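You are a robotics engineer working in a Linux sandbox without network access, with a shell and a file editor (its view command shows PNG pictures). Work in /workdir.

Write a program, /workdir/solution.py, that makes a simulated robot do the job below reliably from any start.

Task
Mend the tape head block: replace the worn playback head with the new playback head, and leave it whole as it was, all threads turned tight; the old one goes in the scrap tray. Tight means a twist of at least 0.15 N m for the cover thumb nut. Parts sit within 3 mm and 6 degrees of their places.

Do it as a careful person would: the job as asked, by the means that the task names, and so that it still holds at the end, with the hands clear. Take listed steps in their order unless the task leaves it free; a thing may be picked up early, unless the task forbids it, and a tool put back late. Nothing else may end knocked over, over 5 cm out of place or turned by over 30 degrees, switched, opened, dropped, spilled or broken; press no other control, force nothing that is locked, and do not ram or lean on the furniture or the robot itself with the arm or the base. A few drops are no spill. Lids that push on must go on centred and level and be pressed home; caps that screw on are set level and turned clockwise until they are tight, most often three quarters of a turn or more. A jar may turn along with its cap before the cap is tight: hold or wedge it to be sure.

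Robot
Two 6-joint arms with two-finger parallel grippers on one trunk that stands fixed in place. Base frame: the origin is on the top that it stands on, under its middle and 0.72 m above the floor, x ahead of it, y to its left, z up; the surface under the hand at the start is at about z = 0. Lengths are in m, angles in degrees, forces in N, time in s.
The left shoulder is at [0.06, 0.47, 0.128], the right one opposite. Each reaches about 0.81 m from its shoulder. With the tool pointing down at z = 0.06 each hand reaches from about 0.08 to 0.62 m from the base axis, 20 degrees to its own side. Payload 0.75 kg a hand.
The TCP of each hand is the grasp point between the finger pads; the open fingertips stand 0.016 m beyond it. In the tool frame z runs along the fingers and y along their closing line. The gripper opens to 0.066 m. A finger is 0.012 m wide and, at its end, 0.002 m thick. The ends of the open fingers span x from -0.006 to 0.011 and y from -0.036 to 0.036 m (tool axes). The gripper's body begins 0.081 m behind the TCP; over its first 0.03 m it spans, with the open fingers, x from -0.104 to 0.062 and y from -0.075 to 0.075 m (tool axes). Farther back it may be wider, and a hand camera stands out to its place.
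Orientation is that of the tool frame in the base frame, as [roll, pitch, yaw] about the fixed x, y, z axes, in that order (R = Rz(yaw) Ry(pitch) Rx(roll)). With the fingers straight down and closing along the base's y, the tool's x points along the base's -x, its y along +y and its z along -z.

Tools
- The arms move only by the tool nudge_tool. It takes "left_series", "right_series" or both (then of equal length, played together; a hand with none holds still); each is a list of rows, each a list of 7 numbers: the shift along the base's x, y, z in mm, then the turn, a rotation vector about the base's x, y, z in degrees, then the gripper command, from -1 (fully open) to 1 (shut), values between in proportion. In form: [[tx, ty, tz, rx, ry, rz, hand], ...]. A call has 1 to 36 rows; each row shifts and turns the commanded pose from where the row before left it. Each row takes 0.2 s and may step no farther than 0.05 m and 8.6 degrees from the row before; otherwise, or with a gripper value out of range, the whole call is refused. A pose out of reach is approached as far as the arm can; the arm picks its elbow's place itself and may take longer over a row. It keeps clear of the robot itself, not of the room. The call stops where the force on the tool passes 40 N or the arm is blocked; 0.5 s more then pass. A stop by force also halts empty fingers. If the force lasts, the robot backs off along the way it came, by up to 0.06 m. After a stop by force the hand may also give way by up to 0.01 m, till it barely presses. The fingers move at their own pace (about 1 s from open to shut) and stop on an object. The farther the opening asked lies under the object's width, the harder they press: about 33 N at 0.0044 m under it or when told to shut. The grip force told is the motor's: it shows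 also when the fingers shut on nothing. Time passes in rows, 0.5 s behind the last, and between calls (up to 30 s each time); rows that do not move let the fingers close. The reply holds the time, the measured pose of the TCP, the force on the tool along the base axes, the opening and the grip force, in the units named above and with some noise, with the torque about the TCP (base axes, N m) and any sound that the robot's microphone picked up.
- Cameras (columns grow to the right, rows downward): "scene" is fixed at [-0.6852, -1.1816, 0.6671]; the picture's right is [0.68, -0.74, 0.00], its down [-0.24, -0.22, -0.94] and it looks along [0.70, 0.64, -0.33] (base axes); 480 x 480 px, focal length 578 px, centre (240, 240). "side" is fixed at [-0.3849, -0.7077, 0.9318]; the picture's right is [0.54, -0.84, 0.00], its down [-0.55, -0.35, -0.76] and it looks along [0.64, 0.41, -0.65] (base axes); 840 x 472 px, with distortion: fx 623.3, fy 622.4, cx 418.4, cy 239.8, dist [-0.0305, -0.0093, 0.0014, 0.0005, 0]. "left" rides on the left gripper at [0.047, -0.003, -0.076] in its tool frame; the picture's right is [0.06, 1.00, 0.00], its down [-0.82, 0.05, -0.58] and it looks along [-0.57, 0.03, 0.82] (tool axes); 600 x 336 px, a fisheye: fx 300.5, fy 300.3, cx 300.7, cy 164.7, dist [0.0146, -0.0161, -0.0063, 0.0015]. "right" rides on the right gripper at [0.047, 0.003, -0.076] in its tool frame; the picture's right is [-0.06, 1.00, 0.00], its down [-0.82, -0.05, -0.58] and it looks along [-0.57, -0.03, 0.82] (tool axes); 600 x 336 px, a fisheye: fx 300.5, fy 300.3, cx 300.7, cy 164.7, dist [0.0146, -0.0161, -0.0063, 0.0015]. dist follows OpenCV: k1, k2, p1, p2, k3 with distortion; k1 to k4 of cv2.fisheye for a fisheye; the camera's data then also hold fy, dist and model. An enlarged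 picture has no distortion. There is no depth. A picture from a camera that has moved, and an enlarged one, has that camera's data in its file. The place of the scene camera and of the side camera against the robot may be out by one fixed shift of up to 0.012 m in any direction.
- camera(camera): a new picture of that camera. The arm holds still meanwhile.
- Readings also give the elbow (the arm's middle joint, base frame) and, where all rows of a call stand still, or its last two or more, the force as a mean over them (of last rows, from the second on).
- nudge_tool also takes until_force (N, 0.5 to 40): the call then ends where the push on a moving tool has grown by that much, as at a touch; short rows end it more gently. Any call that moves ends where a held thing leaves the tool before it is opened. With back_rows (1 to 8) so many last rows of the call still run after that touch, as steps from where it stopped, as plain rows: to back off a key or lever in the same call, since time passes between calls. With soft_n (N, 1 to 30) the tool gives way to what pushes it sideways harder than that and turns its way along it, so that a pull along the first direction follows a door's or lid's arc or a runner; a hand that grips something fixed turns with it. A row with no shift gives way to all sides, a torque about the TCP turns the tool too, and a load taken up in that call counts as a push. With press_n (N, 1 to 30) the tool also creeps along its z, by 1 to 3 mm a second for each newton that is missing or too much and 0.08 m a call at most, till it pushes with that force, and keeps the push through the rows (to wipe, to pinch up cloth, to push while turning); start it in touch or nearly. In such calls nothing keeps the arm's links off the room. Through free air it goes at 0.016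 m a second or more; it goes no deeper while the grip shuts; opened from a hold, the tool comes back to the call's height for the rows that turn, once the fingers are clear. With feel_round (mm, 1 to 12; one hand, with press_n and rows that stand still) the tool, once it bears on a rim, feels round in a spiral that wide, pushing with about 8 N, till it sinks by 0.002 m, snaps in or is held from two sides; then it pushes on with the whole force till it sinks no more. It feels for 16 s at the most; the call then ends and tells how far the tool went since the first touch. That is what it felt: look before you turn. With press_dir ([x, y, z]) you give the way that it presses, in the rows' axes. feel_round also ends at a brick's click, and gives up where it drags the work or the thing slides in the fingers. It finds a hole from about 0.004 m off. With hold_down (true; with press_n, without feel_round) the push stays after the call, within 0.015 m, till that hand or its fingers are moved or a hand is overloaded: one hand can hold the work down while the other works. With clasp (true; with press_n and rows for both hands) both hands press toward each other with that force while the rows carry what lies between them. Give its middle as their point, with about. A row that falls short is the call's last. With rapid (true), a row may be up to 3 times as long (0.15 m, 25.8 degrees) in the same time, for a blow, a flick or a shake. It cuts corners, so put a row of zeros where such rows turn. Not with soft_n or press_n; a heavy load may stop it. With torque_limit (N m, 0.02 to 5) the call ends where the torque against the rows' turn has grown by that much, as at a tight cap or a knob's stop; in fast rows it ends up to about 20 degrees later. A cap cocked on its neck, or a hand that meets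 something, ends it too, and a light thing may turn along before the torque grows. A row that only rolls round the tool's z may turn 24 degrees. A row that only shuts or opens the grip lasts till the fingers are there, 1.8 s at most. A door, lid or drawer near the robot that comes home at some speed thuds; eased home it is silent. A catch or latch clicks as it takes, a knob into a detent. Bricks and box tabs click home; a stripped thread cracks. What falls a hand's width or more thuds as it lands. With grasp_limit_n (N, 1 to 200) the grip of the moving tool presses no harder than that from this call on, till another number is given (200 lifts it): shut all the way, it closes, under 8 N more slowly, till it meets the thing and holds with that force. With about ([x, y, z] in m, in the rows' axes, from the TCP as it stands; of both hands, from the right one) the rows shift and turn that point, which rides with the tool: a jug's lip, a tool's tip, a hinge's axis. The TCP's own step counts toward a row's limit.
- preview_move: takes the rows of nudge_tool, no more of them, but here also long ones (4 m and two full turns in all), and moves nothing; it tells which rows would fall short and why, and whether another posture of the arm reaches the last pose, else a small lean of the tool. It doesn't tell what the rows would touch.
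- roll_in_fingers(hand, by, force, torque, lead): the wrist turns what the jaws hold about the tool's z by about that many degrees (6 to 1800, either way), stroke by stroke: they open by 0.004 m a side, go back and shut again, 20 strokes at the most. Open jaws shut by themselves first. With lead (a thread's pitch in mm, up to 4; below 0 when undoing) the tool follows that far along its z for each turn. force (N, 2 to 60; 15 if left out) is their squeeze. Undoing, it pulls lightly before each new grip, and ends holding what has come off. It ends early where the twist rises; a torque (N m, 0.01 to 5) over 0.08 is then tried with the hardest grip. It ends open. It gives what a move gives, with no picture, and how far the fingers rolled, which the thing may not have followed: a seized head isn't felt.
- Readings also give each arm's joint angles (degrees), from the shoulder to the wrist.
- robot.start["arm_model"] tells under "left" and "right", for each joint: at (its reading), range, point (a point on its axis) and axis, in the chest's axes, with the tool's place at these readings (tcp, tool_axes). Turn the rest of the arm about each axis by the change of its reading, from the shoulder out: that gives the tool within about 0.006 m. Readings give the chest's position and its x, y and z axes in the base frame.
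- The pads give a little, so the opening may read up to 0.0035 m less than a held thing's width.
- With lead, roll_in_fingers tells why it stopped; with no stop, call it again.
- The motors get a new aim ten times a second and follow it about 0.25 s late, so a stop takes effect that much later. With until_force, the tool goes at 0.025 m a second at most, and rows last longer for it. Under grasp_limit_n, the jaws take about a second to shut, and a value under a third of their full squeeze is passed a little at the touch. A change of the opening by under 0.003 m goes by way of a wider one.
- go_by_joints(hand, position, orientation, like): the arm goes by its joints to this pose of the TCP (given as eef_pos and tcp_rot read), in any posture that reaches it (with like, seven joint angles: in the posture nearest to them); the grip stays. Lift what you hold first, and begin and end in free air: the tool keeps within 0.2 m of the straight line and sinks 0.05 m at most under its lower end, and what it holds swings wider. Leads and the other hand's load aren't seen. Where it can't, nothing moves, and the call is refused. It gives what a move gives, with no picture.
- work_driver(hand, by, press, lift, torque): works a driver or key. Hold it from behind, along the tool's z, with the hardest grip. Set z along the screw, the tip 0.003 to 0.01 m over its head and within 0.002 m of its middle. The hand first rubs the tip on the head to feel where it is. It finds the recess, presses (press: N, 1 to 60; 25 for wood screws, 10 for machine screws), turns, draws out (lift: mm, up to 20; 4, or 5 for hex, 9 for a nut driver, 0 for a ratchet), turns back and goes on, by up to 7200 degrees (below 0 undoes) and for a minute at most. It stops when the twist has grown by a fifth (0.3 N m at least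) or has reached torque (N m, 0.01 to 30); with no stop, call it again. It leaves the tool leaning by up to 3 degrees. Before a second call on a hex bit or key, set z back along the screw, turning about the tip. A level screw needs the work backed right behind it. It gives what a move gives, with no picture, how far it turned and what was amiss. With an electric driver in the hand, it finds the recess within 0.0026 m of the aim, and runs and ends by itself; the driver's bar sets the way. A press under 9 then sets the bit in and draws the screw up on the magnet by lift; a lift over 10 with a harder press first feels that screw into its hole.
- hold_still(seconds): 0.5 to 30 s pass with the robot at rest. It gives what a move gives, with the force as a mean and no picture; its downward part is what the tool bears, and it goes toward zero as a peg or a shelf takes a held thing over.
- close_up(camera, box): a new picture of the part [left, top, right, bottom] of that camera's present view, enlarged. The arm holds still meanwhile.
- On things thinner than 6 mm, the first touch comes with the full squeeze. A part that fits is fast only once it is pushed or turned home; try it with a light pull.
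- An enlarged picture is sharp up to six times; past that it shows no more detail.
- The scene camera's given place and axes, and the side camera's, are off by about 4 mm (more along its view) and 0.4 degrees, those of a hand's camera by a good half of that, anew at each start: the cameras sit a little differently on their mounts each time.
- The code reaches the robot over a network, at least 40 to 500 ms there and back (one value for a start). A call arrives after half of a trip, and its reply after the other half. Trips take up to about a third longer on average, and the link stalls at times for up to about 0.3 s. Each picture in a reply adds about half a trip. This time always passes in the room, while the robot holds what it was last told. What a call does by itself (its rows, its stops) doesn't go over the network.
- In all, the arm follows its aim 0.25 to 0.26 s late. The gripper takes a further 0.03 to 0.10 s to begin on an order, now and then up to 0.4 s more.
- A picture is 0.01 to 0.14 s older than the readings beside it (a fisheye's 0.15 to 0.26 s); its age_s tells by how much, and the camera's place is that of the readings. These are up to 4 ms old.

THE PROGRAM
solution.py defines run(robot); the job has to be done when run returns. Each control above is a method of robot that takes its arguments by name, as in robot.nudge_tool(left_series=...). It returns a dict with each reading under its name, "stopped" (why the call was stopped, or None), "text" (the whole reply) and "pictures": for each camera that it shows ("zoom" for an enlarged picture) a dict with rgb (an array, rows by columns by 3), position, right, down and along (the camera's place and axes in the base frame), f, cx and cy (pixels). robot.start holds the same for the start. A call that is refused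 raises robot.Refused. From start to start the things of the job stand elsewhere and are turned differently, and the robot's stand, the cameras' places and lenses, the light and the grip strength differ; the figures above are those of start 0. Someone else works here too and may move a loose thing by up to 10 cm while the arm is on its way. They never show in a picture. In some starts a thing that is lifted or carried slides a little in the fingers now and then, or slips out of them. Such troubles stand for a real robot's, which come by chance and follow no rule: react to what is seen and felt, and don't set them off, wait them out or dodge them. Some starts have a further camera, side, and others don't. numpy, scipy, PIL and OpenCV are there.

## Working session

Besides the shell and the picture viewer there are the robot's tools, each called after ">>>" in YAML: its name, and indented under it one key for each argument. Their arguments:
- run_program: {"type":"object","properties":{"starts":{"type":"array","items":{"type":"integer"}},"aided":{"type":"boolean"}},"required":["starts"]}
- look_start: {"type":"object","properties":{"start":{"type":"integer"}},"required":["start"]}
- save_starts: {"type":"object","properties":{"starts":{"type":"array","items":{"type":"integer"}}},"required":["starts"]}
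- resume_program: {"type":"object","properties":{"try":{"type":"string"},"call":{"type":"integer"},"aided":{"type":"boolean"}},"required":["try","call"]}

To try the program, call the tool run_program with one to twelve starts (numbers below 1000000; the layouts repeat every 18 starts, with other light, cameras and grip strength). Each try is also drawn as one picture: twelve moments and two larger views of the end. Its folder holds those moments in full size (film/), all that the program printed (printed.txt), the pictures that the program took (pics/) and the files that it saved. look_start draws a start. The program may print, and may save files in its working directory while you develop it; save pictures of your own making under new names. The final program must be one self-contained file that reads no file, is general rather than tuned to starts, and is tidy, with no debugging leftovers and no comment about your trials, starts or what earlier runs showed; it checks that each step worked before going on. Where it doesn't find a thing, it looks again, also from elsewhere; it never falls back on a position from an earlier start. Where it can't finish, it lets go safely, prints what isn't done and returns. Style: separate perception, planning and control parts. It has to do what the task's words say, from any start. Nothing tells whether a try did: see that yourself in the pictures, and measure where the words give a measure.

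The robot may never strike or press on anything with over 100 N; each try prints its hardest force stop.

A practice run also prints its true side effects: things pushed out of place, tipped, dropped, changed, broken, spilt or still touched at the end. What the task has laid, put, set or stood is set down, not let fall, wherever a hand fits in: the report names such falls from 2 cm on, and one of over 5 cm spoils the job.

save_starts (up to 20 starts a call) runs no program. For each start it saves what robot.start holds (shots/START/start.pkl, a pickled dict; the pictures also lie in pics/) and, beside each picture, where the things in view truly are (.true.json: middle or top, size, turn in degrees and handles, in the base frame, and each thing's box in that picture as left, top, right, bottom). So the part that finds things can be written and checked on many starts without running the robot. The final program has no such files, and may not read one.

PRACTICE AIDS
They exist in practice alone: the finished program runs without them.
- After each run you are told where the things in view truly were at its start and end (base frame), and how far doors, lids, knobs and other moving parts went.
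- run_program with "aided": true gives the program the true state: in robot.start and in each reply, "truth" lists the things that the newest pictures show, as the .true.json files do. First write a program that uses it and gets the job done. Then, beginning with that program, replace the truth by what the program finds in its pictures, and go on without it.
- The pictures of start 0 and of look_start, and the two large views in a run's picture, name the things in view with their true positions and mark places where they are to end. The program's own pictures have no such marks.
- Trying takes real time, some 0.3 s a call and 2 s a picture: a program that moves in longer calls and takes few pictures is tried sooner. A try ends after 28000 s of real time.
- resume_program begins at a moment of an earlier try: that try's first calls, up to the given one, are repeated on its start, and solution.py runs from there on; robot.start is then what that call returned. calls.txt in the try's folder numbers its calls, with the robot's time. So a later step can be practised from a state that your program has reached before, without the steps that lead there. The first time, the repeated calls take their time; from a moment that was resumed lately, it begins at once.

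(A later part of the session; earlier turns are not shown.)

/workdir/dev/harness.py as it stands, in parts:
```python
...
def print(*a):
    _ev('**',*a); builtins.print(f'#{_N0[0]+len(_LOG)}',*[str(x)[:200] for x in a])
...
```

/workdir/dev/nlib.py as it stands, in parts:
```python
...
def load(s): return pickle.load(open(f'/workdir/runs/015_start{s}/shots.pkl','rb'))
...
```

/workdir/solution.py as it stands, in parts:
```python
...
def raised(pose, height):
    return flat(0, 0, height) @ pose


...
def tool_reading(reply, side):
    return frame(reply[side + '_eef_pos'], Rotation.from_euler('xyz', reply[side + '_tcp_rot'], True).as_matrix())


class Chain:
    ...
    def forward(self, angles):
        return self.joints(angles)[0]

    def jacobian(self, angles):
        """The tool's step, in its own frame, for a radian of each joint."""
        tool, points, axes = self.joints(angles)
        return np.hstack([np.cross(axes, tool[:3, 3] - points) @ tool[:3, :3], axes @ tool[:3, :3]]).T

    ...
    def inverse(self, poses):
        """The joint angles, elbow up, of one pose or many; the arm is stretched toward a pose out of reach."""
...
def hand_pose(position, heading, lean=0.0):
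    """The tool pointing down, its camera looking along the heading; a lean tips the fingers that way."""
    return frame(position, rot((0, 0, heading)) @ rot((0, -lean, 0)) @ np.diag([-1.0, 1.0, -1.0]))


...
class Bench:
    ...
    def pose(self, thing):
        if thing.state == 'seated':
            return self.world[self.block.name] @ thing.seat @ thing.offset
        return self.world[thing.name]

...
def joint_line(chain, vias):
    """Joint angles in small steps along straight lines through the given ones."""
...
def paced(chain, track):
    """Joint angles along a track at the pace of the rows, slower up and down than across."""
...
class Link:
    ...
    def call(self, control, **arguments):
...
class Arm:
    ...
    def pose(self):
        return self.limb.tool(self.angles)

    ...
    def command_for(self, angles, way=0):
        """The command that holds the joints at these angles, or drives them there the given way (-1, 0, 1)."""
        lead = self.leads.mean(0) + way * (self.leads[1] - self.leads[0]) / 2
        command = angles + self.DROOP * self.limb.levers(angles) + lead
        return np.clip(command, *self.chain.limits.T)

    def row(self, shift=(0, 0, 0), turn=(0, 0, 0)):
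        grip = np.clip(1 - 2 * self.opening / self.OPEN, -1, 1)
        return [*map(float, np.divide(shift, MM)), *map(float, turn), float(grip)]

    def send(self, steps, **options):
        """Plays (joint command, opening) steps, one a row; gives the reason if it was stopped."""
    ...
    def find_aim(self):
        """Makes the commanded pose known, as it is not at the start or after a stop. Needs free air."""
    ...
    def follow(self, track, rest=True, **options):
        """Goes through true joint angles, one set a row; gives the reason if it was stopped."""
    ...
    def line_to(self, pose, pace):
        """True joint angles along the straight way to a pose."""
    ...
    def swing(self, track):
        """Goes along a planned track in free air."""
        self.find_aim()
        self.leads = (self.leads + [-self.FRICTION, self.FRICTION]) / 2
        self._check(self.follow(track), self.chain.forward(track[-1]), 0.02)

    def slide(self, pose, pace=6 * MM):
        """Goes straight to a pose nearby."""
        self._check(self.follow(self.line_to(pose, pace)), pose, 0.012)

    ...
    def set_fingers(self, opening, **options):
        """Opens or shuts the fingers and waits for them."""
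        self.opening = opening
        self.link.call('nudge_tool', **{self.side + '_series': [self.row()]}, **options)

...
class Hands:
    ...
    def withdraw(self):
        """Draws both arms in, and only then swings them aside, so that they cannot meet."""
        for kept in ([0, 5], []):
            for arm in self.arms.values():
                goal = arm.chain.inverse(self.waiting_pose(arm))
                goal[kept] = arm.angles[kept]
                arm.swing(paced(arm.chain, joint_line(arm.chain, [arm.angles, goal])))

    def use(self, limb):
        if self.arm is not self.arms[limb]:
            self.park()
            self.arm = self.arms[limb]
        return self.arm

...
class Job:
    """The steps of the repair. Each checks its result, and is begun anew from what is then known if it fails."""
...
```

```bash
cd /workdir && cat dev/harness.py dev/build.sh dev/sub.py dev/ev.sh
```

```text
import pickle, time, sys, types, traceback, builtins
RESUME=None
STEPS=None
np.set_printoptions(precision=1, suppress=True, linewidth=200)
_G=globals(); _LOG=[]; _EV=open('events.txt','a',buffering=1); _J=[None]; _N0=[0]; _TRUTH={}; _FITS=[]
class _Pk(pickle.Pickler):
    def persistent_id(s,o):
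        if isinstance(o,type) and _G.get(o.__name__) is o and o.__module__==_G['__name__']: return o.__name__
        if isinstance(o,_Rec): return '_robot'
class _Un(pickle.Unpickler):
    def persistent_load(s,k): return _G[k]
def _ev(*a):
    t=_J[0].link.readings['time'] if _J[0] else 0
    builtins.print(f'#{_N0[0]+len(_LOG)} t{t:.0f}',*a,file=_EV)
def print(*a):
    _ev('**',*a); builtins.print(f'#{_N0[0]+len(_LOG)}',*[str(x)[:200] for x in a])
class _Rec:
    def __init__(s,r): s.r=r; s.start=r.start; s.Refused=r.Refused
    def __getattr__(s,name):
        def f(**k):
            r=getattr(s.r,name)(**k)
            _LOG.append((name,k,{a:(b if a!='pictures' else {c:{e:f for e,f in d.items() if e!='rgb'} for c,d in b.items()}) for a,b in r.items()}))
            heard=[x for x in r['text'].splitlines() if x.startswith('heard')]
            if heard or (r.get('stopped') and 'as was asked' not in r['stopped']): _ev('  !',heard,r.get('stopped'))
            return r
        return f
def _p(T): return f"{T[:3,3]*1000} yaw{np.degrees(np.arctan2(T[1,0],T[0,0])):.0f} up{T[2,2]:.2f}"
def _wrap(cls,name,after=None,before=None):
    f=getattr(cls,name)
    def g(s,*a,**k):
        if before: before(s,*a,**k)
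        t=time.process_time(); r=f(s,*a,**k)
        if after: after(s,r,time.process_time()-t,*a,**k)
        return r
    setattr(cls,name,g)
_search=search; _last=[]
def search(view,shape,guess,prior,screens=()):
    f=_search(view,shape,guess,prior,screens); _last.append((f,untwist(inv(guess)@f.pose)))
    _FITS.append((_N0[0]+len(_LOG),getattr(view,'n',0),len(shape.edges),guess,f.pose,f.support,Trace(view,shape,guess,screens).pixels.astype(np.float32),Trace(view,shape,f.pose,screens).pixels.astype(np.float32),prior)); return f
def _fits():
    o=' '.join(f"{f.support:.2f}/{f.length:.0f}"+(f"{e[:3]*1000}{np.degrees(e[3:])}" if len(_last)<3 else '') for f,e in _last); _last.clear(); return o
def _num(s,r,t,*a,**k): r.n=_N0[0]+len(_LOG)
_wrap(Arm,'look',_num)
_wrap(Eyes,'_follow',lambda s,r,t,look,name,*a,**k:_ev('  see',name,look.limb.side[0],r,_fits(),_p(s.world[name])),lambda s,*a,**k:_last and _ev('  fits',_fits()))
_wrap(Eyes,'_examine',lambda s,r,t,th,spot:_ev(' examine',th.name,spot*1000,r,_fits(),r and _p(s.world[th.name]),f'cpu{t:.0f}'))
_wrap(Eyes,'seating',lambda s,r,t,p,*a:_ev(' seating',p.name,_fits(),r is not None and untwist(r)*[1000,1000,1000,57.3,57.3,57.3]))
_wrap(Eyes,'calibrate',lambda s,r,t,l:_ev(' calibrated',l.side,np.degrees(s.world[l.joints]),s.world[l.mount][:3,3]*1000))
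_wrap(Look,'colour_share',lambda s,r,t,*a:_ev('  colour',round(float(r),2)))
_wrap(Planner,'next_move',lambda s,r,t,p,*a:_ev(' plan',p.name,r.limb.side,'final' if r.final else 'halt',_p(r.pose),'grip z',r.grip.pose[:3,2],'q',r.limb.chain.inverse(r.pose@r.grip.pose).round(),f'cpu{t:.1f}'))
def _set(s,r,t,pose,*a,**k):
    e=untwist(inv(s.pose)@pose); _ev('  settle',len(_LOG)-s._n,e[:3]*1000,np.degrees(e[3:]))
_wrap(Arm,'settle',_set,lambda s,*a,**k:setattr(s,'_n',len(_LOG)))
_wrap(Arm,'touch',lambda s,r,t,pose,force,*a:_ev('  touch',force,r,'short',(s.pose-pose)[:3,3]*1000,'F',s.link.readings[s.side+'_contact_force']))
_wrap(Arm,'feel_round',lambda s,r,t:_ev('  feel',s.link.readings['text'][:300]))
_wrap(Arm,'swing',lambda s,r,t,tr:_ev('  swing',s.side[0],len(tr),'top %.0f'%max(s.chain.forward(q)[2,3]*1000 for q in tr),'miss',(s.pose-s.chain.forward(tr[-1]))[:3,3]*1000))
_wrap(Hands,'close_on',lambda s,r,t,p,g:_ev(' closed',p.name,s.arm.gap,s.arm.link.readings[s.arm.side+'_grasp_force']))
_wrap(Job,'lower',lambda s,r,t,*a:_ev(' lowered %.1f'%(r*1000)))
def _tq(s,r,t,arm): _ev(' tighten',np.round([-tool_reading(x[2],arm.side)[:3,2]@x[2][arm.side+'_wrist_torque']*100 for x in _LOG[s._n:] if 'left_eef_pos' in x[2]]).astype(int).tolist(),'->%.2f'%r)
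_wrap(Job,'tighten',_tq,lambda s,*a:setattr(s,'_n',len(_LOG)))
def _dump():
    pickle.dump(_LOG,open('log.pkl','wb')); pickle.dump(_FITS,open('fits.pkl','wb'))
def _ck(s,name,*a):
    n=_N0[0]+len(_LOG); _ev('STEP',name,f'cpu{time.process_time():.0f}'); keep=s.eyes.outlook
    if name not in ('clear the view','find the head block','free the hands','clear the hands'):
        if not name.startswith('find'): s.eyes.outlook=[]
        _Pk(open(f'ck_{n}.pkl','wb')).dump((n,name,s)); s.eyes.outlook=keep
    _dump()
_wrap(Job,'attempt',None,_ck)
def run(robot):
    _G['_robot']=_Rec(robot)
    try:
        if RESUME:
            _N0[0],name,job=_Un(open(RESUME,'rb')).load(); steps=job.steps(); steps=steps[[s[0] for s in steps].index(name):]
        else:
            job=Job(_robot); steps=job.steps()
        _J[0]=job
        job.run(steps[:STEPS])
    except Exception:
        _ev(traceback.format_exc()); builtins.print(traceback.format_exc()[-900:])
    finally: _dump()
#!/bin/bash
# build.sh [dev]: concatenates dev/new into solution.py; with dev, appends the logging harness
cd /workdir; python - "$@" <<'P'
import glob,sys
parts=[open(f).read().strip('\n') for f in sorted(glob.glob('dev/new/*.py'))]
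text='\n\n\n'.join(parts)+'\n'
if len(sys.argv)>1: text+='\n\n'+open('dev/harness.py').read().replace('RESUME=None','RESUME='+(repr(sys.argv[2]) if len(sys.argv)>2 else 'None')).replace('STEPS=None','STEPS='+(sys.argv[3] if len(sys.argv)>3 else 'None'))
open('solution.py','w').write(text); print(len(text.splitlines()),'lines')
P
def sub(f,a,b):
    f='/workdir/dev/new/'+f if '/' not in f else f
    s=open(f).read(); assert s.count(a)==1,(f,a,s.count(a)); open(f,'w').write(s.replace(a,b))
#!/bin/bash
# ev.sh run from to [width]
awk -v a=$2 -v b=$3 '{n=substr($1,2)+0; if (n>=a && n<=b) print}' /workdir/runs/$1/events.txt | sed 's/  */ /g;s/\[ /[/g;s/-0\. /0 /g;s/-0\.\]/0]/g' | cut -c1-${4:-200}
```

```bash
cd /workdir && cat dev/k1.py dev/rl.py dev/nlib.py; ls runs | tail -20; ls runs/022* | head -30
```

```text
import sys; sys.path.insert(0,'/workdir/dev')
from rl import *
def collect(run):
    L,F,file=run_data(run); s=int(run.split('start')[1])
    start=pickle.load(open(f'/workdir/shots/{s%18}/start.pkl','rb')); w=World(); out=[]
    for side in ('left','right'):
        limb=Limb(side,start,w); aim=None; 
        for i,(n,k,r) in L.items():
            if 'time' not in r: continue
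            before=aim
            if n=='go_by_joints' and k['hand']==side: aim=frame(k['position'],Rotation.from_euler('xyz',k['orientation'],True).as_matrix())
            elif side+'_series' in k:
                if aim is not None:
                    for row in k[side+'_series']: aim=frame(aim[:3,3]+np.array(row[:3])*MM,rot(row[3:6])@aim[:3,:3])
                planned=aim
                if r['stopped'] or 'out of reach' in r['text'] or 'press_n' in k: aim=None
            else: continue
            T=tool_reading(r,side); q=limb.chain.inverse(T); R=T[:3,:3]
            W=np.concatenate([R.T@r[side+'_contact_force'],R.T@r[side+'_wrist_torque']])
            tau=limb.chain.jacobian(q).T@W
            out.append(dict(run=run,i=i,side=side,q=q,tau=tau,lev=limb.levers(q),cmd=None if aim is None else limb.chain.inverse(aim),before=before,planned=planned if n!='go_by_joints' else None,T=T,k=k,r=r,limb=limb))
    return out
if __name__=='__main__':
  for s in (0,3,13,17):
    D=collect(f'runs/020_start{s}')
    for side in ('left','right'):
        d=[x for x in D if x['side']==side and x['cmd'] is not None]
        if len(d)<25: continue
        e=np.array([x['cmd']-x['q'] for x in d]); tau=np.array([x['tau'] for x in d]); lev=np.array([x['lev'] for x in d])
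        o=[]
        for j in range(6):
            A=np.column_stack([-tau[:,j],lev[:,j],np.ones(len(d))]); c=np.linalg.lstsq(A,e[:,j],rcond=None)[0]
            o.append(f"{c[0]:.2f},{c[1]:.1f},{c[2]:.2f} r{np.std(e[:,j]-A@c):.2f}/{np.std(e[:,j]):.2f}")
        print(s,side[0],len(d),' | '.join(o))
  print([x['r']['stopped'] for x in D if 'until_force' in x['k'] and x['r']['stopped']][:2])
import sys; sys.path.insert(0,'/workdir/dev')
from nlib import *
def run_data(run):
    L=pickle.load(open(run+'/log.pkl','rb')); F=pickle.load(open(run+'/fits.pkl','rb'))
    ns=[int(l.split()[0]) for l in open(run+'/calls.txt') if l.split()[-1] in ('close_up','camera')]
    files=sorted((f for f in glob.glob(run+'/pics/*.png') if '/000_' not in f),key=lambda f:int(f.split('/')[-1].split('_')[0]))
    last=int(open(run+'/calls.txt').readlines()[-1].split()[0])
    return dict(zip(range(last-len(L)+1,last+1),L)),F,dict(zip(ns[::-1],files[::-1]))
def view_of(f):
    p=json.load(open(f[:-4]+'.json')); p['rgb']=np.array(Image.open(f).convert('RGB')); return View(p)
import json, glob, pickle, os, sys, time
from PIL import Image
_here=os.path.dirname(os.path.abspath(__file__))
for _n in sorted(glob.glob(_here+'/new/*.py')):
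    exec(compile(open(_n).read(), _n,'exec'))
np.set_printoptions(precision=2, suppress=True, linewidth=200)
STARTS=[0,1,3,7,8,9,10,11,13,15,16,17]
def load(s): return pickle.load(open(f'/workdir/runs/015_start{s}/shots.pkl','rb'))
def truths(D):
    T={}
    for sh in [D['start']]+D['shots']:
        for t in sh['truth'] or []: T.setdefault(t['name'],t)
    return T
def yaw_of(p): return float(np.degrees(np.arctan2(p[1,0],p[0,0])))
def rgb_of(v): return np.clip(v.tone**2-8,0,255).astype(np.uint8)
def draw(view, items, scale=1.5, img=None):
    im=cv2.resize(rgb_of(view) if img is None else img,None,fx=scale,fy=scale,interpolation=cv2.INTER_CUBIC)
    for it in items:
        shape,pose,col=it[:3]
        t=Trace(view,shape,pose,it[3] if len(it)>3 else ())
        for p in t.pixels:
            q=((p+0.5)*scale-0.5)*16
            cv2.circle(im,(int(q[0]),int(q[1])),10,col,-1,cv2.LINE_AA,4)
    return im
def tile(ims,out,cols=3):
    H=max(i.shape[0] for i in ims);W=max(i.shape[1] for i in ims)
    rows=(len(ims)+cols-1)//cols; M=np.zeros((H*rows,W*cols,3),np.uint8)
    for k,i in enumerate(ims): M[(k//cols)*H:(k//cols)*H+i.shape[0],(k%cols)*W:(k%cols)*W+i.shape[1]]=i
    Image.fromarray(M).save(out)
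def looks_of(D):
    w=World(); L={h:Limb(h,D['start'],w) for h in ('left','right')}
    out=[]
    for sh in D['shots']:
        q=sh['angles']*([-1,1,1,-1,1,-1] if sh['side']=='left' else 1)
        k=Look(sh['pic'],L[sh['side']],q,sh['gap']); k.tag=sh['tag']; out.append(k)
    return w,L,out
015_start15
015_start16
015_start17
015_start3
015_start7
015_start8
015_start9
016_start4
017_start4
018_start4
019_start0
019_start3
020_start0
020_start13
020_start17
020_start3
021_start1
021_start3
022_start17
022_start3
runs/022_start17:
calls.txt
events.txt
film
film.png
pics
printed.txt
solution.py

runs/022_start3:
calls.txt
events.txt
film
film.png
pics
printed.txt
solution.py
```

```bash
cd /workdir && python dev/k1.py; cat dev/k2.py | head -40; cat dev/k3.py | head -40; grep -n "touch\|lowered\|feel\|heard" runs/020_start0/events.txt | head -70 | cut -c1-160
```

```text
0 l 58 0.12,0.0,-0.03 r0.12/0.13 | -0.07,-2.6,0.13 r0.17/0.30 | 0.06,1.9,-1.09 r0.31/0.32 | -0.09,-3.6,-0.02 r0.14/0.14 | 0.10,0.9,0.20 r0.25/0.27 | 4.29,0.0,0.11 r0.23/0.39
0 r 234 0.06,0.0,0.01 r0.12/0.12 | 0.12,-3.1,0.19 r0.25/0.38 | 0.07,-1.3,0.05 r0.20/0.21 | 0.10,-4.3,0.01 r0.09/0.10 | 0.05,4.9,0.01 r0.16/0.17 | 4.46,0.0,0.03 r0.25/0.29
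3 l 30 0.00,0.0,0.01 r0.07/0.07 | 0.02,-2.6,0.16 r0.24/0.36 | 0.04,-2.3,0.17 r0.27/0.28 | -0.06,-6.3,-0.02 r0.10/0.13 | 0.05,3.4,0.09 r0.19/0.19 | 0.67,0.0,0.08 r0.12/0.13
3 r 177 0.05,0.0,0.01 r0.08/0.09 | 0.10,-2.0,-0.16 r0.24/0.32 | 0.11,-2.8,0.34 r0.22/0.27 | 0.10,-2.9,0.00 r0.12/0.12 | 0.04,-1.2,0.08 r0.19/0.19 | 2.56,0.0,-0.01 r0.22/0.23
13 r 266 0.01,0.0,0.02 r0.11/0.11 | 0.08,-2.5,0.02 r0.23/0.35 | 0.05,-3.5,0.67 r0.16/0.18 | 0.16,-5.3,0.07 r0.11/0.11 | 0.06,3.3,-0.08 r0.15/0.16 | 3.52,0.0,0.03 r0.25/0.29
17 l 115 0.03,0.0,-0.02 r0.12/0.12 | 0.18,-2.0,-0.25 r0.40/0.49 | -0.04,-3.5,0.53 r0.45/0.46 | -0.06,-6.0,0.03 r0.11/0.12 | 0.12,-2.7,0.05 r0.31/0.33 | -1.43,0.0,0.03 r0.19/0.20
17 r 198 0.00,0.0,0.04 r0.10/0.10 | 0.01,-2.8,0.04 r0.27/0.37 | -0.02,-4.3,0.95 r0.29/0.30 | 0.19,-2.4,0.02 r0.15/0.15 | 0.12,11.6,-0.05 r0.22/0.25 | 4.68,0.0,0.08 r0.32/0.40
["stopped in row 5 (left hand): the force on the tool changed by as much as was asked; the commanded pose now lies on the row's line, as far along as the tool got", "stopped in row 7 (left hand): the force on the tool changed by as much as was asked; the commanded pose now lies on the row's line, as far along as the tool got"]
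import sys; sys.path.insert(0,'/workdir/dev')
from k1 import *
DROOP=Arm.DROOP; FR=Arm.FRICTION
for s in (0,3,13,17):
  D=collect(f'runs/020_start{s}')
  for side in ('left','right'):
    d=[x for x in D if x['side']==side]
    for a,x in enumerate(d):
        if 'until_force' in x['k'] and x['r']['stopped'] and x['before'] is not None:
            rel=np.zeros(3); end=None
            for y in d[a+1:]:
                if y['r']['stopped'] or 'like' in y['k']: break
                rel+=np.array(y['k'][side+'_series'])[:,:3].sum(0); end=y
            if end is None or rel[2]<15: continue
            ch=x['limb'].chain; est=ch.forward(end['q']+DROOP*end['lev'])[2,3]*1000-rel[2]
            c0=x['before'][2,3]*1000; m0=d[a-1]['T'][2,3]*1000; m1=x['T'][2,3]*1000
            rows=np.array(x['k'][side+'_series']); n=int(x['r']['stopped'].split()[3])
            print(s,side[0],x['i'],f"m0-c0 {m0-c0:.1f} m1-c0 {m1-c0:.1f} m1-m0 {m1-m0:.1f} | aim-c0 {est-c0:.1f} | row {n}/{len(rows)} from {rows[:n-1,2].sum():.1f} to {rows[:n,2].sum():.1f}")
import sys; sys.path.insert(0,'/workdir/dev')
from rl import *
def moves(run):
    L,F,file=run_data(run); s=int(run.split('start')[1])
    start=pickle.load(open(f'/workdir/shots/{s%18}/start.pkl','rb')); w=World(); out=[]
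    for side in ('left','right'):
        limb=Limb(side,start,w); aim=None; q0=None
        for i,(n,k,r) in L.items():
            if 'time' not in r: continue
            q=limb.chain.inverse(tool_reading(r,side)); aims=[]
            if n=='go_by_joints' and k['hand']==side: aim=frame(k['position'],Rotation.from_euler('xyz',k['orientation'],True).as_matrix())
            elif side+'_series' in k and aim is not None:
                aims=[aim]
                for row in k[side+'_series']: aim=frame(aim[:3,3]+np.array(row[:3])*MM,rot(row[3:6])@aim[:3,:3]); aims.append(aim)
                if r['stopped'] or 'out of reach' in r['text'] or 'press_n' in k: aim=None; aims=[]
            if len(aims)>2 and 'grasp_limit_n' not in k and 'until_force' not in k:
                C=limb.chain.inverse(np.array(aims)); out.append(dict(side=side,i=i,q0=q0,q=q,C=C,lev=limb.levers(q),gap=r[side+'_finger_gap'],t=r['time']))
            q0=q
    return out
if __name__=='__main__':
    runs=sys.argv[1:]; im=np.full((330*len(runs),1680,3),255,np.uint8)
    for a,run in enumerate(runs):
        for m in moves('runs/'+run):
            if m['side']!='right': continue
            for b,j in enumerate((0,1,2,4)):
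                d=m['q'][j]-m['q0'][j]; e=m['C'][-2][j]-m['q'][j]; small=len(m['C'])<=5
                way=np.sign(m['C'][-2][j]-m['C'][-1][j])
                if abs(m['C'][-2][j]-m['C'][-1][j])<0.03 or abs(d)<0.06: continue
                x=m['lev'][j]/0.6 if j in(1,2) else (m['q'][j]/130)
                c=((255,0,0) if small else (255,170,0)) if way>0 else ((0,0,255) if small else (0,200,200))
                cv2.circle(im,(int(b*420+20+x*380),int(a*330+(110 if j in(1,2) else 165)-e*(60 if j in(1,2) else 200))),2,c,-1)
        for b,j in enumerate((0,1,2,4)):
            for v in ((-3,-2,-1,0,1) if j in(1,2) else (-0.5,0,0.5)):
                y=int(a*330+(110 if j in(1,2) else 165)-v*(60 if j in(1,2) else 200)); cv2.line(im,(b*420+20,y),(b*420+400,y),(200,200,200)); cv2.putText(im,str(v),(b*420,y),0,0.35,(0,0,0))
    Image.fromarray(im).save('/tmp/a.png')
93:#96 t278   touch 5 True short [-0.1  0.3  6.5] F [-0.4, -1.0, 2.5]
94:#96 t278  lowered -0.5
129:#147 t430   touch 5 True short [0.1 0.1 5.8] F [1.6, 2.2, 0.9]
130:#147 t430  lowered -1.2
144:#165 t455   touch 5 True short [0.1 0.5 4.7] F [0.0, -0.2, 2.9]
145:#165 t455  lowered -2.3
159:#183 t482   touch 5 True short [-0.4  0.4  4.4] F [0.4, 0.5, 2.7]
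160:#183 t482  lowered -2.6
169:#193 t496   ! ['heard: pop'] None
175:#200 t508   touch 5 True short [-0.   0.8 13.6] F [-1.4, -9.2, -1.8]
176:#202 t511   touch 7 True short [-0.6  0.4 25. ] F [0.9, 5.2, 0.4]
177:#202 t511  lowered 18.0
179:#204 t513   touch 25 False short [ 0.1 -0.4 13.2] F [3.2, 14.3, 0.4]
185:#210 t524   touch 5 True short [-0.5 -0.6 10.1] F [-2.2, -8.0, -0.4]
186:#212 t526   touch 7 False short [-0.7 -0.1 12.3] F [-0.2, 1.7, 1.8]
187:#212 t526  lowered 5.3
189:#217 t533   touch 25 False short [-0.7  0.9 22.7] F [-1.9, -6.9, -4.4]
206:#235 t561   touch 6 True short [-0.2 -0.1 11.9] F [-0.3, 4.9, -6.2]
207:#237 t562   ! ['heard: snap'] None
208:#237 t564   touch 16 False short [-0.  -0.   8.7] F [0.0, -0.8, 10.5]
209:#237 t564  lowered 1.7
232:#268 t611   touch 6 True short [-0.7 -0.   9. ] F [1.2, 1.3, 3.5]
233:#270 t613   touch 8 True short [-0.5  0.3  8.9] F [-0.4, -2.7, -0.8]
234:#270 t613  lowered 1.9
257:#293 t648   touch 6 True short [ 0.1 -1.1  8.2] F [-1.3, -3.1, -1.6]
258:#293 t648  lowered 1.2
281:#324 t693   touch 6 True short [-0.4 -0.3  8.4] F [0.0, -0.4, -6.9]
282:#324 t693  lowered 1.4
284:#329 t701   touch 25 False short [-0.1 -0.4 14. ] F [0.4, -2.0, -4.8]
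324:#402 t872   touch 6 True short [0.2 1.3 5.4] F [0.5, 0.2, -2.1]
325:#402 t872  lowered -1.6
```

```bash
cd /workdir && ls shots/0 shots/0/pics; python - <<'P'
import json,glob
T={}
for f in glob.glob('shots/0/pics/*.true.json'):
    d=json.load(open(f))
    for t in (d if isinstance(d,list) else d.get('things',d)):
        T[t['name']]=t
for n,t in T.items(): print(n,{k:v for k,v in t.items() if k not in('name','box')})
P
sed -n '/^def run/,$p' runs/022_start3/solution.py | tail -50
```

```text
shots/0:
pics
start.pkl

shots/0/pics:
000_left.json
000_left.png
000_left.true.json
000_right.json
000_right.png
000_right.true.json
000_scene.json
000_scene.png
000_scene.true.json
000_side.json
000_side.png
000_side.true.json
head block plate {'centre': [0.138, -0.105, 0.037], 'size': [0.21, 0.12, 0.074], 'yaw': -97.0, 'tilt': 0, 'foot_top_z': [0.0, 0.074]}
tape guide {'centre': [0.088, -0.18, 0.032], 'size': [0.019, 0.019, 0.022], 'yaw': -97.0, 'tilt': 0, 'foot_top_z': [0.021, 0.043]}
hum shield {'centre': [0.133, -0.153, 0.037], 'size': [0.031, 0.031, 0.039], 'yaw': -97.0, 'tilt': 0, 'foot_top_z': [0.017, 0.056]}
head cover {'centre': [0.138, -0.105, 0.067], 'size': [0.2, 0.048, 0.018], 'yaw': -97.0, 'tilt': 0, 'foot_top_z': [0.058, 0.076]}
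erase head {'centre': [0.144, -0.057, 0.035], 'size': [0.022, 0.022, 0.032], 'yaw': -97.0, 'tilt': 0, 'foot_top_z': [0.019, 0.051]}
record head {'centre': [0.138, -0.105, 0.035], 'size': [0.022, 0.022, 0.032], 'yaw': -97.0, 'tilt': 0, 'foot_top_z': [0.019, 0.051]}
playback head {'centre': [0.318, -0.068, 0.016], 'size': [0.022, 0.022, 0.032], 'yaw': 35.0, 'tilt': 0, 'foot_top_z': [0.0, 0.032]}
cover thumb nut {'centre': [0.128, -0.192, 0.069], 'size': [0.022, 0.022, 0.015], 'yaw': -97.0, 'tilt': 0, 'foot_top_z': [0.062, 0.077]}
scrap {'top': [0.287, 0.104, 0.004], 'size': [0.124, 0.104], 'yaw': -101.0}
spare head board {'centre': [0.243, -0.31, 0.009], 'size': [0.09, 0.09, 0.018], 'yaw': -89.0, 'tilt': 0, 'foot_top_z': [0.0, 0.018]}
head block leaflet {'centre': [0.62, -0.521, 0.133], 'size': [0.42, 0.193, 0.265], 'yaw': -89.0, 'tilt': 0, 'foot_top_z': [0.0, 0.265]}
def run(robot):
    job = Job(robot)
    job.run(job.steps())


def run(robot):
    np.set_printoptions(precision=2, suppress=True, linewidth=200)
    job = Job(robot); job.hands.withdraw(); f = open('events.txt', 'w')
    arm = job.hands.use(job.planner.limbs[1]); ch = arm.chain
    def sample(tag, n=8):
        Q = [arm.angles]; F = [job.link.readings['right_contact_force']]; T=[job.link.readings['time']]; P=[arm.pose[:3,3]]
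        for k in range(n):
            job.link.call('nudge_tool', right_series=[arm.row()] * (1 + (k >= 6) * 9)); Q.append(arm.angles); F.append(job.link.readings['right_contact_force']); T.append(job.link.readings['time']); P.append(arm.pose[:3,3])
        Q = np.array(Q); Q -= Q.mean(0); P=np.array(P); P-=P.mean(0)
        print(tag, 'q', arm.angles.round(), 'dt %.2f' % (T[1]-T[0]), file=f)
        print('   j2', Q[:, 1], 'j3', Q[:, 2], '\n   j5', Q[:, 4], 'r', P[:,0]*1000, '\n   Fx', np.array(F)[:, 0], file=f)
    for r in (0.3, 0.42, 0.48, 0.53, 0.57):
        T = hand_pose([0.06 + r, -0.47, 0.12], 90) if False else hand_pose([0.06 + r * np.cos(0.6), -0.47 + r * np.sin(0.6), 0.13], 0)
        arm.swing(paced(ch, joint_line(ch, [arm.angles, ch.inverse(T)])))
        sample(f'r {r} swing')
        arm.settle(raised(T, -0.004), 0.3 * MM, 0.5 * MM, tries=1)
        sample(f'r {r} step')
```

```bash
cd /workdir && dev/build.sh && cat >> solution.py <<'P'


def run(robot):
    np.set_printoptions(precision=2, suppress=True, linewidth=200)
    job = Job(robot); job.hands.withdraw(); f = open('events.txt', 'w', buffering=1)
    arm = job.hands.use(job.planner.limbs[1]); ch = arm.chain; R = job.link
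    arm.set_fingers(0, grasp_limit_n=20)
    def tau():
        r = R.readings; T = tool_reading(r, 'right'); A = T[:3, :3]
        return ch.jacobian(arm.angles).T @ np.concatenate([A.T @ r['right_contact_force'], A.T @ r['right_wrist_torque']])
    def show(tag):
        print(tag, 'z %.1f' % (arm.pose[2, 3] * 1000), 'xy', arm.pose[:2, 3] * 1000, 'dq', ch.inverse(arm.aim) - arm.angles, 'tau', tau(), 'F', R.readings['right_contact_force'], file=f)
    for x, y in ((0.42, -0.25), (0.35, -0.47)):
        T = hand_pose([x, y, 0.06], 0)
        arm.swing(paced(ch, joint_line(ch, [arm.angles, ch.inverse(T)])))
        show('free')
        for k in range(9):
            z = arm.pose[2, 3]
            arm.follow(arm.line_to(raised(arm.pose, -0.008), 0.004)); show('step')
            if z - arm.pose[2, 3] < 0.002: break
        q = arm.angles
        for F in (4, 8, 12, 16, 20):
            J = ch.jacobian(q); A = ch.forward(q)[:3, :3]
            dq = np.degrees(J[:3].T @ (A.T @ [0, 0, -F]) / [80, 160, 160, 10, 20, 10])
            st = arm.send([(arm.command_for(q) + dq, 0.0)] * 1)
            arm.send([(arm.command_for(q) + dq, 0.0)] * 3); show(f'ff {F} {st}')
        arm.send([(arm.command_for(arm.angles), 0.0)] * 3); show('relax')
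        r = R.call('nudge_tool', right_series=[arm.row()] * 5, press_n=12, press_dir=[0, 0, -1]); show('press_n'); print(r['text'][:400], file=f)
        R.call('nudge_tool', right_series=[arm.row()] * 3); show('after')
        arm.aim_known = False
        t = R.readings['time']; arm.find_aim(); show('resync %.1f' % (R.readings['time'] - t)); print(R.readings['text'][:300], file=f)
        r = R.call('nudge_tool', right_series=[arm.row()] * 3, press_n=8, feel_round=3, press_dir=[0, 0, -1]); show('feel'); print(r['text'][:500], file=f)
        arm.aim_known = False
        t = R.readings['time']; arm.find_aim(); show('resync %.1f' % (R.readings['time'] - t))
        arm.slide(raised(arm.pose, 0.05)); show('up')
P
```

```text
2036 lines
```

>>> run_program:
  starts: [0]
  aided: true

```text
start 0: the program ran to its end; ended at 110 s after 55 calls; force stops 1, the hardest at 44 N; side effects: none; picture: runs/023_start0/film.png
truly, at the start (base frame, m): head block plate middle [0.138, -0.105, 0.037], turned -97.0 degrees; tape guide middle [0.107, -0.021, 0.032], turned -97.0 degrees; tape guide middle [0.088, -0.18, 0.032], turned -97.0 degrees; hum shield middle [0.133, -0.153, 0.037], turned -97.0 degrees; head cover middle [0.138, -0.105, 0.067], turned -97.0 degrees; erase head middle [0.144, -0.057, 0.035], turned -97.0 degrees; record head middle [0.138, -0.105, 0.035], turned -97.0 degrees; playback head middle [0.318, -0.068, 0.016], turned 35.0 degrees; cover thumb nut middle [0.149, -0.018, 0.069], turned -97.0 degrees; cover thumb nut middle [0.128, -0.192, 0.069], turned -97.0 degrees; scrap top [0.287, 0.104, 0.004], turned -101.0 degrees; spare head board middle [0.243, -0.31, 0.009], turned -89.0 degrees; head block leaflet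 middle [0.62, -0.521, 0.133], turned -89.0 degrees
truly, at the end (base frame, m): head block plate middle [0.138, -0.105, 0.037], turned -97.0 degrees; tape guide middle [0.107, -0.021, 0.032], turned -97.0 degrees; tape guide middle [0.088, -0.18, 0.032], turned -97.0 degrees; hum shield middle [0.133, -0.153, 0.037], turned -97.0 degrees; head cover middle [0.138, -0.105, 0.067], turned -97.0 degrees; erase head middle [0.144, -0.057, 0.035], turned -97.0 degrees; record head middle [0.138, -0.105, 0.035], turned -97.0 degrees; playback head middle [0.318, -0.068, 0.016], turned 35.0 degrees; cover thumb nut middle [0.149, -0.018, 0.069], turned -97.0 degrees; cover thumb nut middle [0.128, -0.192, 0.069], turned -97.0 degrees; scrap top [0.287, 0.104, 0.004], turned -101.0 degrees; spare head board middle [0.243, -0.31, 0.009], turned -89.0 degrees; head block leaflet middle [0.62, -0.521, 0.133], turned -89.0 degrees; second block board middle [0.34, -0.66, -0.18], turned -90.0 degrees; tall diffuser block middle [0.416, -0.736, -0.123], turned -91.0 degrees; short diffuser block middle [0.34, -0.736, -0.148], turned -94.0 degrees
truly, parts that move: brown carton left bottom flap turns from 90 (shut) to 0 (open) degrees: 0 at the start, 0 to 0 on the way, 0 at the end; brown carton front bottom flap turns from 90 (shut) to 0 (open) degrees: 0 at the start, 0 to 0 on the way, 0 at the end
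```

```bash
cd /workdir && sed 's/  */ /g' runs/023_start0/events.txt | cut -c1-420
```

```text
free z 60.1 xy [ 418.5 -250.5] dq [-0.09 -0.9 -0.75 0.1 0.06 -0.03] tau [-0.32 0.58 0.98 -0.06 0.44 0.02] F [-1.4, -1.7, -1.0]
step z 51.5 xy [ 418.6 -250.4] dq [-0.07 -1.19 -0.44 0.16 0.13 -0.14] tau [-0.04 0.28 -0.08 0.07 -0.2 0.03] F [0.7, 0.4, -0.9]
step z 43.9 xy [ 419.7 -250. ] dq [-0.03 -1.27 -0.09 0.16 -0.13 -0.11] tau [-0.38 0.49 0.07 -0.12 -0.05 0.02] F [1.3, -0.2, -1.0]
step z 35.2 xy [ 420.4 -249.9] dq [-0.03 -1.29 -0.3 0.16 0.09 -0.01] tau [ 0.06 -0.14 -0.45 0.06 -0.23 0.01] F [1.0, 0.8, 0.1]
step z 27.0 xy [ 420.6 -250.1] dq [ 0.02 -1.25 -0.25 0.04 -0.16 0. ] tau [-0.39 1.2 1.33 -0.08 0.28 0.03] F [-1.5, -1.9, -2.7]
step z 18.3 xy [ 421.2 -249.9] dq [-0.02 -1.34 -0.21 0.1 -0.03 -0.18] tau [ 0.27 0.43 0.55 0.13 0.11 -0.02] F [-1.3, -0.1, -1.0]
step z 17.0 xy [ 421.8 -249.4] dq [-0.02 -0.45 -0.02 0.02 -0.83 0.08] tau [ 0. -3.32 -0.37 -0. 1.06 0. ] F [-4.6, -2.8, 9.2]
ff 4 None z 17.0 xy [ 421.8 -249.5] dq [ 0.05 -0.5 -0.08 -0.06 0.08 0.11] tau [ 0.09 -1.81 -1.85 -0.03 -0.48 -0.03] F [2.2, 1.5, 3.7]
ff 8 None z 17.1 xy [ 421.8 -249.5] dq [-0.01 0.14 0.26 0.15 0.11 -0.05] tau [ 0.1 -3.83 -2.78 0.05 -0.34 0.01] F [1.3, 1.1, 8.6]
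ff 12 None z 17.1 xy [ 421.8 -249.5] dq [0.05 0.72 0.65 0.03 0.07 0.11] tau [ 0.44 -6.46 -4.75 0.14 -0.6 -0. ] F [2.1, 2.5, 14.5]
ff 16 None z 17.1 xy [ 421.7 -249.5] dq [0.02 1.39 0.91 0.13 0.2 0.04] tau [ 0.41 -9.47 -7.71 0.16 -1.31 -0.02] F [5.6, 4.5, 20.8]
ff 20 None z 17.2 xy [ 421.7 -249.6] dq [ 0.01 2.06 1.18 0.24 0.31 -0.01] tau [ -0.52 -12.53 -10.22 -0.29 -1.72 -0.01] F [8.8, 3.9, 27.6]
relax z 16.9 xy [ 421.7 -249.5] dq [-0.04 -1.14 -0.46 0.06 0.16 -0.07] tau [-0.21 -1.04 -1.19 -0.03 -0.37 0.01] F [1.9, 0.6, 2.0]
press_n z 16.9 xy [ 421.8 -249.5] dq [-0.07 -0.86 -0.93 0.18 0.88 -0.18] tau [-0.36 -6.26 -2.65 -0.03 1. 0.01] F [-2.2, -2.3, 16.6]
time: 38.2
left_eef_pos: [0.2593, 0.4506, 0.3314]
left_tcp_rot: [179.9, 0.1, 179.7]
left_contact_force: [0.7, 0.0, 0.6]
left_mean force: [0.77, 0.09, 0.11]
left_wrist_torque: [0.0, -0.04, 0.01]
left_finger_gap: 0.0659
left_grasp_force: 0.0
left_joint angles: [5.7, -26.4, 0.0, 95.3, -0.1, 111.0, 5.3]
left_elbow: [-0.0193, 0.4795, 0.4216]
right_eef_pos: [0.4218, -0.2495, 0.0169]
right_tcp_rot: [-179
after z 16.9 xy [ 421.8 -249.5] dq [-0.07 -0.86 -0.93 0.18 0.88 -0.18] tau [-0.1 -5.94 -2.2 0.1 1.18 0.07] F [-3.3, -2.1, 16.1]
resync 0.9 z 16.9 xy [ 421.8 -249.5] dq [-0. -1.14 -0.38 0. 0. -0. ] tau [-0.2 -0.4 0.62 -0.04 0.5 -0.02] F [-2.3, -2.0, 1.5]
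time: 40.3
left_eef_pos: [0.2591, 0.4502, 0.3314]
left_tcp_rot: [179.9, 0.1, 179.7]
left_contact_force: [1.5, 0.5, -0.3]
left_wrist_torque: [0.0, 0.01, -0.01]
left_finger_gap: 0.0659
left_grasp_force: 0.1
left_joint angles: [5.7, -26.4, 0.0, 95.3, -0.1, 111.0, 5.3]
left_elbow: [-0.0193, 0.4795, 0.42
feel z 17.3 xy [ 417.3 -250.2] dq [-0.15 0.73 -3.46 -0.19 3.43 0.46] tau [ 0.34 -5.26 -0.05 0.17 1.89 -0.02] F [-9.4, -4.9, 15.2]
time: 57.9
left_eef_pos: [0.2589, 0.4502, 0.3316]
left_tcp_rot: [179.9, 0.1, 179.7]
left_contact_force: [0.2, 0.4, -0.2]
left_mean force: [0.42, 0.03, 0.05]
left_wrist_torque: [-0.01, -0.02, 0.0]
left_finger_gap: 0.0659
left_grasp_force: 0.0
left_joint angles: [5.7, -26.4, 0.0, 95.3, -0.1, 111.1, 5.4]
left_elbow: [-0.0206, 0.4751, 0.4224]
right_eef_pos: [0.4173, -0.2502, 0.0173]
right_tcp_rot: [178.9, 3.0, -179.3]
right_contact_force: [-9.4, -4.9, 15.2]
right_mean force: [2.59, -0.52, 10.37]
rig
resync 0.9 z 17.1 xy [ 417.4 -250.3] dq [-0.02 -1.17 -0.34 0.11 -0.04 -0.09] tau [ 0.38 -0.41 0.51 0.2 0.44 0. ] F [-2.7, -0.6, 1.5]
up z 66.9 xy [ 418.7 -249.8] dq [ 0. -1.32 -0.15 0.08 0.02 -0.33] tau [ 0.29 0.21 -0.81 0.09 -0.72 -0.01] F [2.3, 2.2, -1.2]
free z 61.3 xy [ 352.1 -471.1] dq [ 0.15 -0.75 -0.11 0.12 0.11 0.28] tau [ 0.07 -0.14 -0.52 0.12 -0.23 0.02] F [1.3, 0.3, 0.3]
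step z 51.3 xy [ 352.6 -471. ] dq [-0.02 -1.18 -0.37 0. 0.29 -0.02] tau [-0.22 0.37 -0.67 -0.1 -0.6 0.02] F [3.1, -0.7, -2.0]
step z 42.0 xy [ 353.5 -470.9] dq [-0.02 -1.22 -0.13 0. 0.01 -0.02] tau [ 0.14 -0.37 -1.76 0.09 -0.79 0.01] F [4.7, 0.5, 0.4]
step z 33.2 xy [ 354.6 -470.9] dq [-0. -1.14 -0.1 0. 0. -0. ] tau [-0.19 -0.2 -1.05 -0.04 -0.42 0.02] F [2.9, -0.6, 0.3]
step z 23.9 xy [ 353.7 -470.4] dq [-0.1 -1. -0.39 0. -0.03 -0.2 ] tau [-0.18 0.56 0.21 -0.05 -0.09 0.03] F [0.7, -0.5, -2.0]
step z 16.2 xy [ 354.1 -470.2] dq [-0.04 -0.87 -0.15 -0. -0.2 -0.04] tau [-0.31 -1.4 -1.65 -0.1 -0.19 0.02] F [2.1, -1.0, 4.7]
step z 16.2 xy [ 354. -471.3] dq [0. 0. 0. 0. 0. 0.] tau [-0.09 -0.7 -0.08 -0.11 0.19 -0.06] F [-1.4, -0.5, 2.6]
ff 4 None z 16.3 xy [ 354.1 -470.9] dq [-0.01 -0.37 0.01 -0.13 -0.03 0.19] tau [ 0.19 -0.18 -0.64 0.03 -0.29 -0.01] F [1.6, 0.6, 0.1]
ff 8 None z 16.2 xy [ 354. -470.8] dq [ 0.04 0.1 0.22 -0.25 0.11 0.23] tau [-0.43 -2.45 -2.52 -0.17 -0.22 0.02] F [2.4, -1.4, 8.3]
ff 12 None z 16.3 xy [ 354. -470.8] dq [ 0.04 0.59 0.47 -0.24 0.2 0.33] tau [-0.03 -2.5 -2.47 -0.02 -0.51 -0. ] F [1.8, -0.1, 7.3]
ff 16 None z 16.3 xy [ 354. -470.8] dq [ 0.04 1.01 0.77 -0.23 0.2 0.33] tau [-0.23 -3.5 -3.78 -0.16 -0.82 -0.03] F [3.6, -0.9, 10.2]
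ff 20 None z 16.2 xy [ 353.9 -470.8] dq [-0.16 1.44 1.06 0.2 0.22 -0.16] tau [-0.43 -7.5 -7.58 -0.24 -1.06 -0.01] F [6.5, -1.5, 23.9]
relax z 16.1 xy [ 354.1 -470.4] dq [-0.01 -0.79 -0.36 -0.14 0.13 0.09] tau [ 0.25 0.67 1.01 0.06 0.31 -0.04] F [-1.6, 0.7, -1.7]
press_n z 16.1 xy [ 358.3 -470.4] dq [-0. -0.69 -0.51 -0.14 1.58 0.09] tau [-0.38 -4.67 -1.34 -0.16 1.29 -0.01] F [-6.5, -1.3, 18.4]
time: 86.4
left_eef_pos: [0.2587, 0.4502, 0.3318]
left_tcp_rot: [179.9, 0.2, 179.7]
left_contact_force: [-0.1, -0.4, 0.0]
left_mean force: [0.49, 0.1, 0.08]
left_wrist_torque: [-0.01, 0.0, -0.01]
left_finger_gap: 0.0659
left_grasp_force: 0.2
left_joint angles: [5.7, -26.5, 0.0, 95.3, -0.1, 111.1, 5.4]
left_elbow: [-0.0206, 0.4751, 0.4224]
right_eef_pos: [0.3583, -0.4704, 0.0161]
right_tcp_rot: [-1
after z 16.2 xy [ 358.3 -470.4] dq [ 0.06 -0.68 -0.5 -0.29 1.56 0.26] tau [-0.19 -3.98 -0.8 -0.11 1.4 -0.02] F [-6.5, -0.7, 16.4]
resync 0.8 z 16.1 xy [ 358.3 -470.4] dq [ 0.07 -0.81 -0.33 -0.15 0.02 0.17] tau [ 0.18 -0.78 -0.38 0.02 0.02 -0.03] F [-0.7, 0.5, 2.5]
time: 88.5
left_eef_pos: [0.2587, 0.4502, 0.3318]
left_tcp_rot: [179.9, 0.2, 179.7]
left_contact_force: [0.3, 0.2, 0.3]
left_wrist_torque: [-0.01, -0.01, 0.0]
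left_finger_gap: 0.0659
left_grasp_force: 0.0
left_joint angles: [5.7, -26.5, 0.0, 95.3, -0.1, 111.1, 5.4]
left_elbow: [-0.0206, 0.4751, 0.42
feel z 16.2 xy [ 355.6 -473.1] dq [ 0.76 0.6 -2.28 -0.52 2.45 1.04] tau [ 0.93 -3.44 -0.77 0.33 0.9 -0.09] F [-5.8, 2.9, 13.5]
time: 105.9
left_eef_pos: [0.2586, 0.4502, 0.3319]
left_tcp_rot: [179.9, 0.2, 179.7]
left_contact_force: [-0.8, -0.3, -0.1]
left_mean force: [0.18, 0.03, 0.11]
left_wrist_torque: [0.03, 0.01, -0.01]
left_finger_gap: 0.0659
left_grasp_force: 0.0
left_joint angles: [5.7, -26.5, 0.0, 95.3, -0.1, 111.1, 5.4]
left_elbow: [-0.0206, 0.4751, 0.4224]
right_eef_pos: [0.3556, -0.4731, 0.0162]
right_tcp_rot: [179.8, 3.5, -179.8]
right_contact_force: [-5.8, 2.9, 13.5]
right_mean force: [-0.83, 0.6, 11.02]
ri
resync 0.9 z 16.0 xy [ 355.6 -473.1] dq [-0.01 -0.86 -0.27 0.02 -0.08 -0.23] tau [ 0.14 -0.87 -0.7 0.02 0.13 -0.05] F [0.3, 0.3, 3.6]
up z 67.5 xy [ 357.5 -473.3] dq [ 0.04 -0.65 -0.22 -0.01 0.2 0.05] tau [ 0.16 -0.63 -1.48 0.08 -0.59 -0. ] F [3.0, 0.5, 1.6]
```

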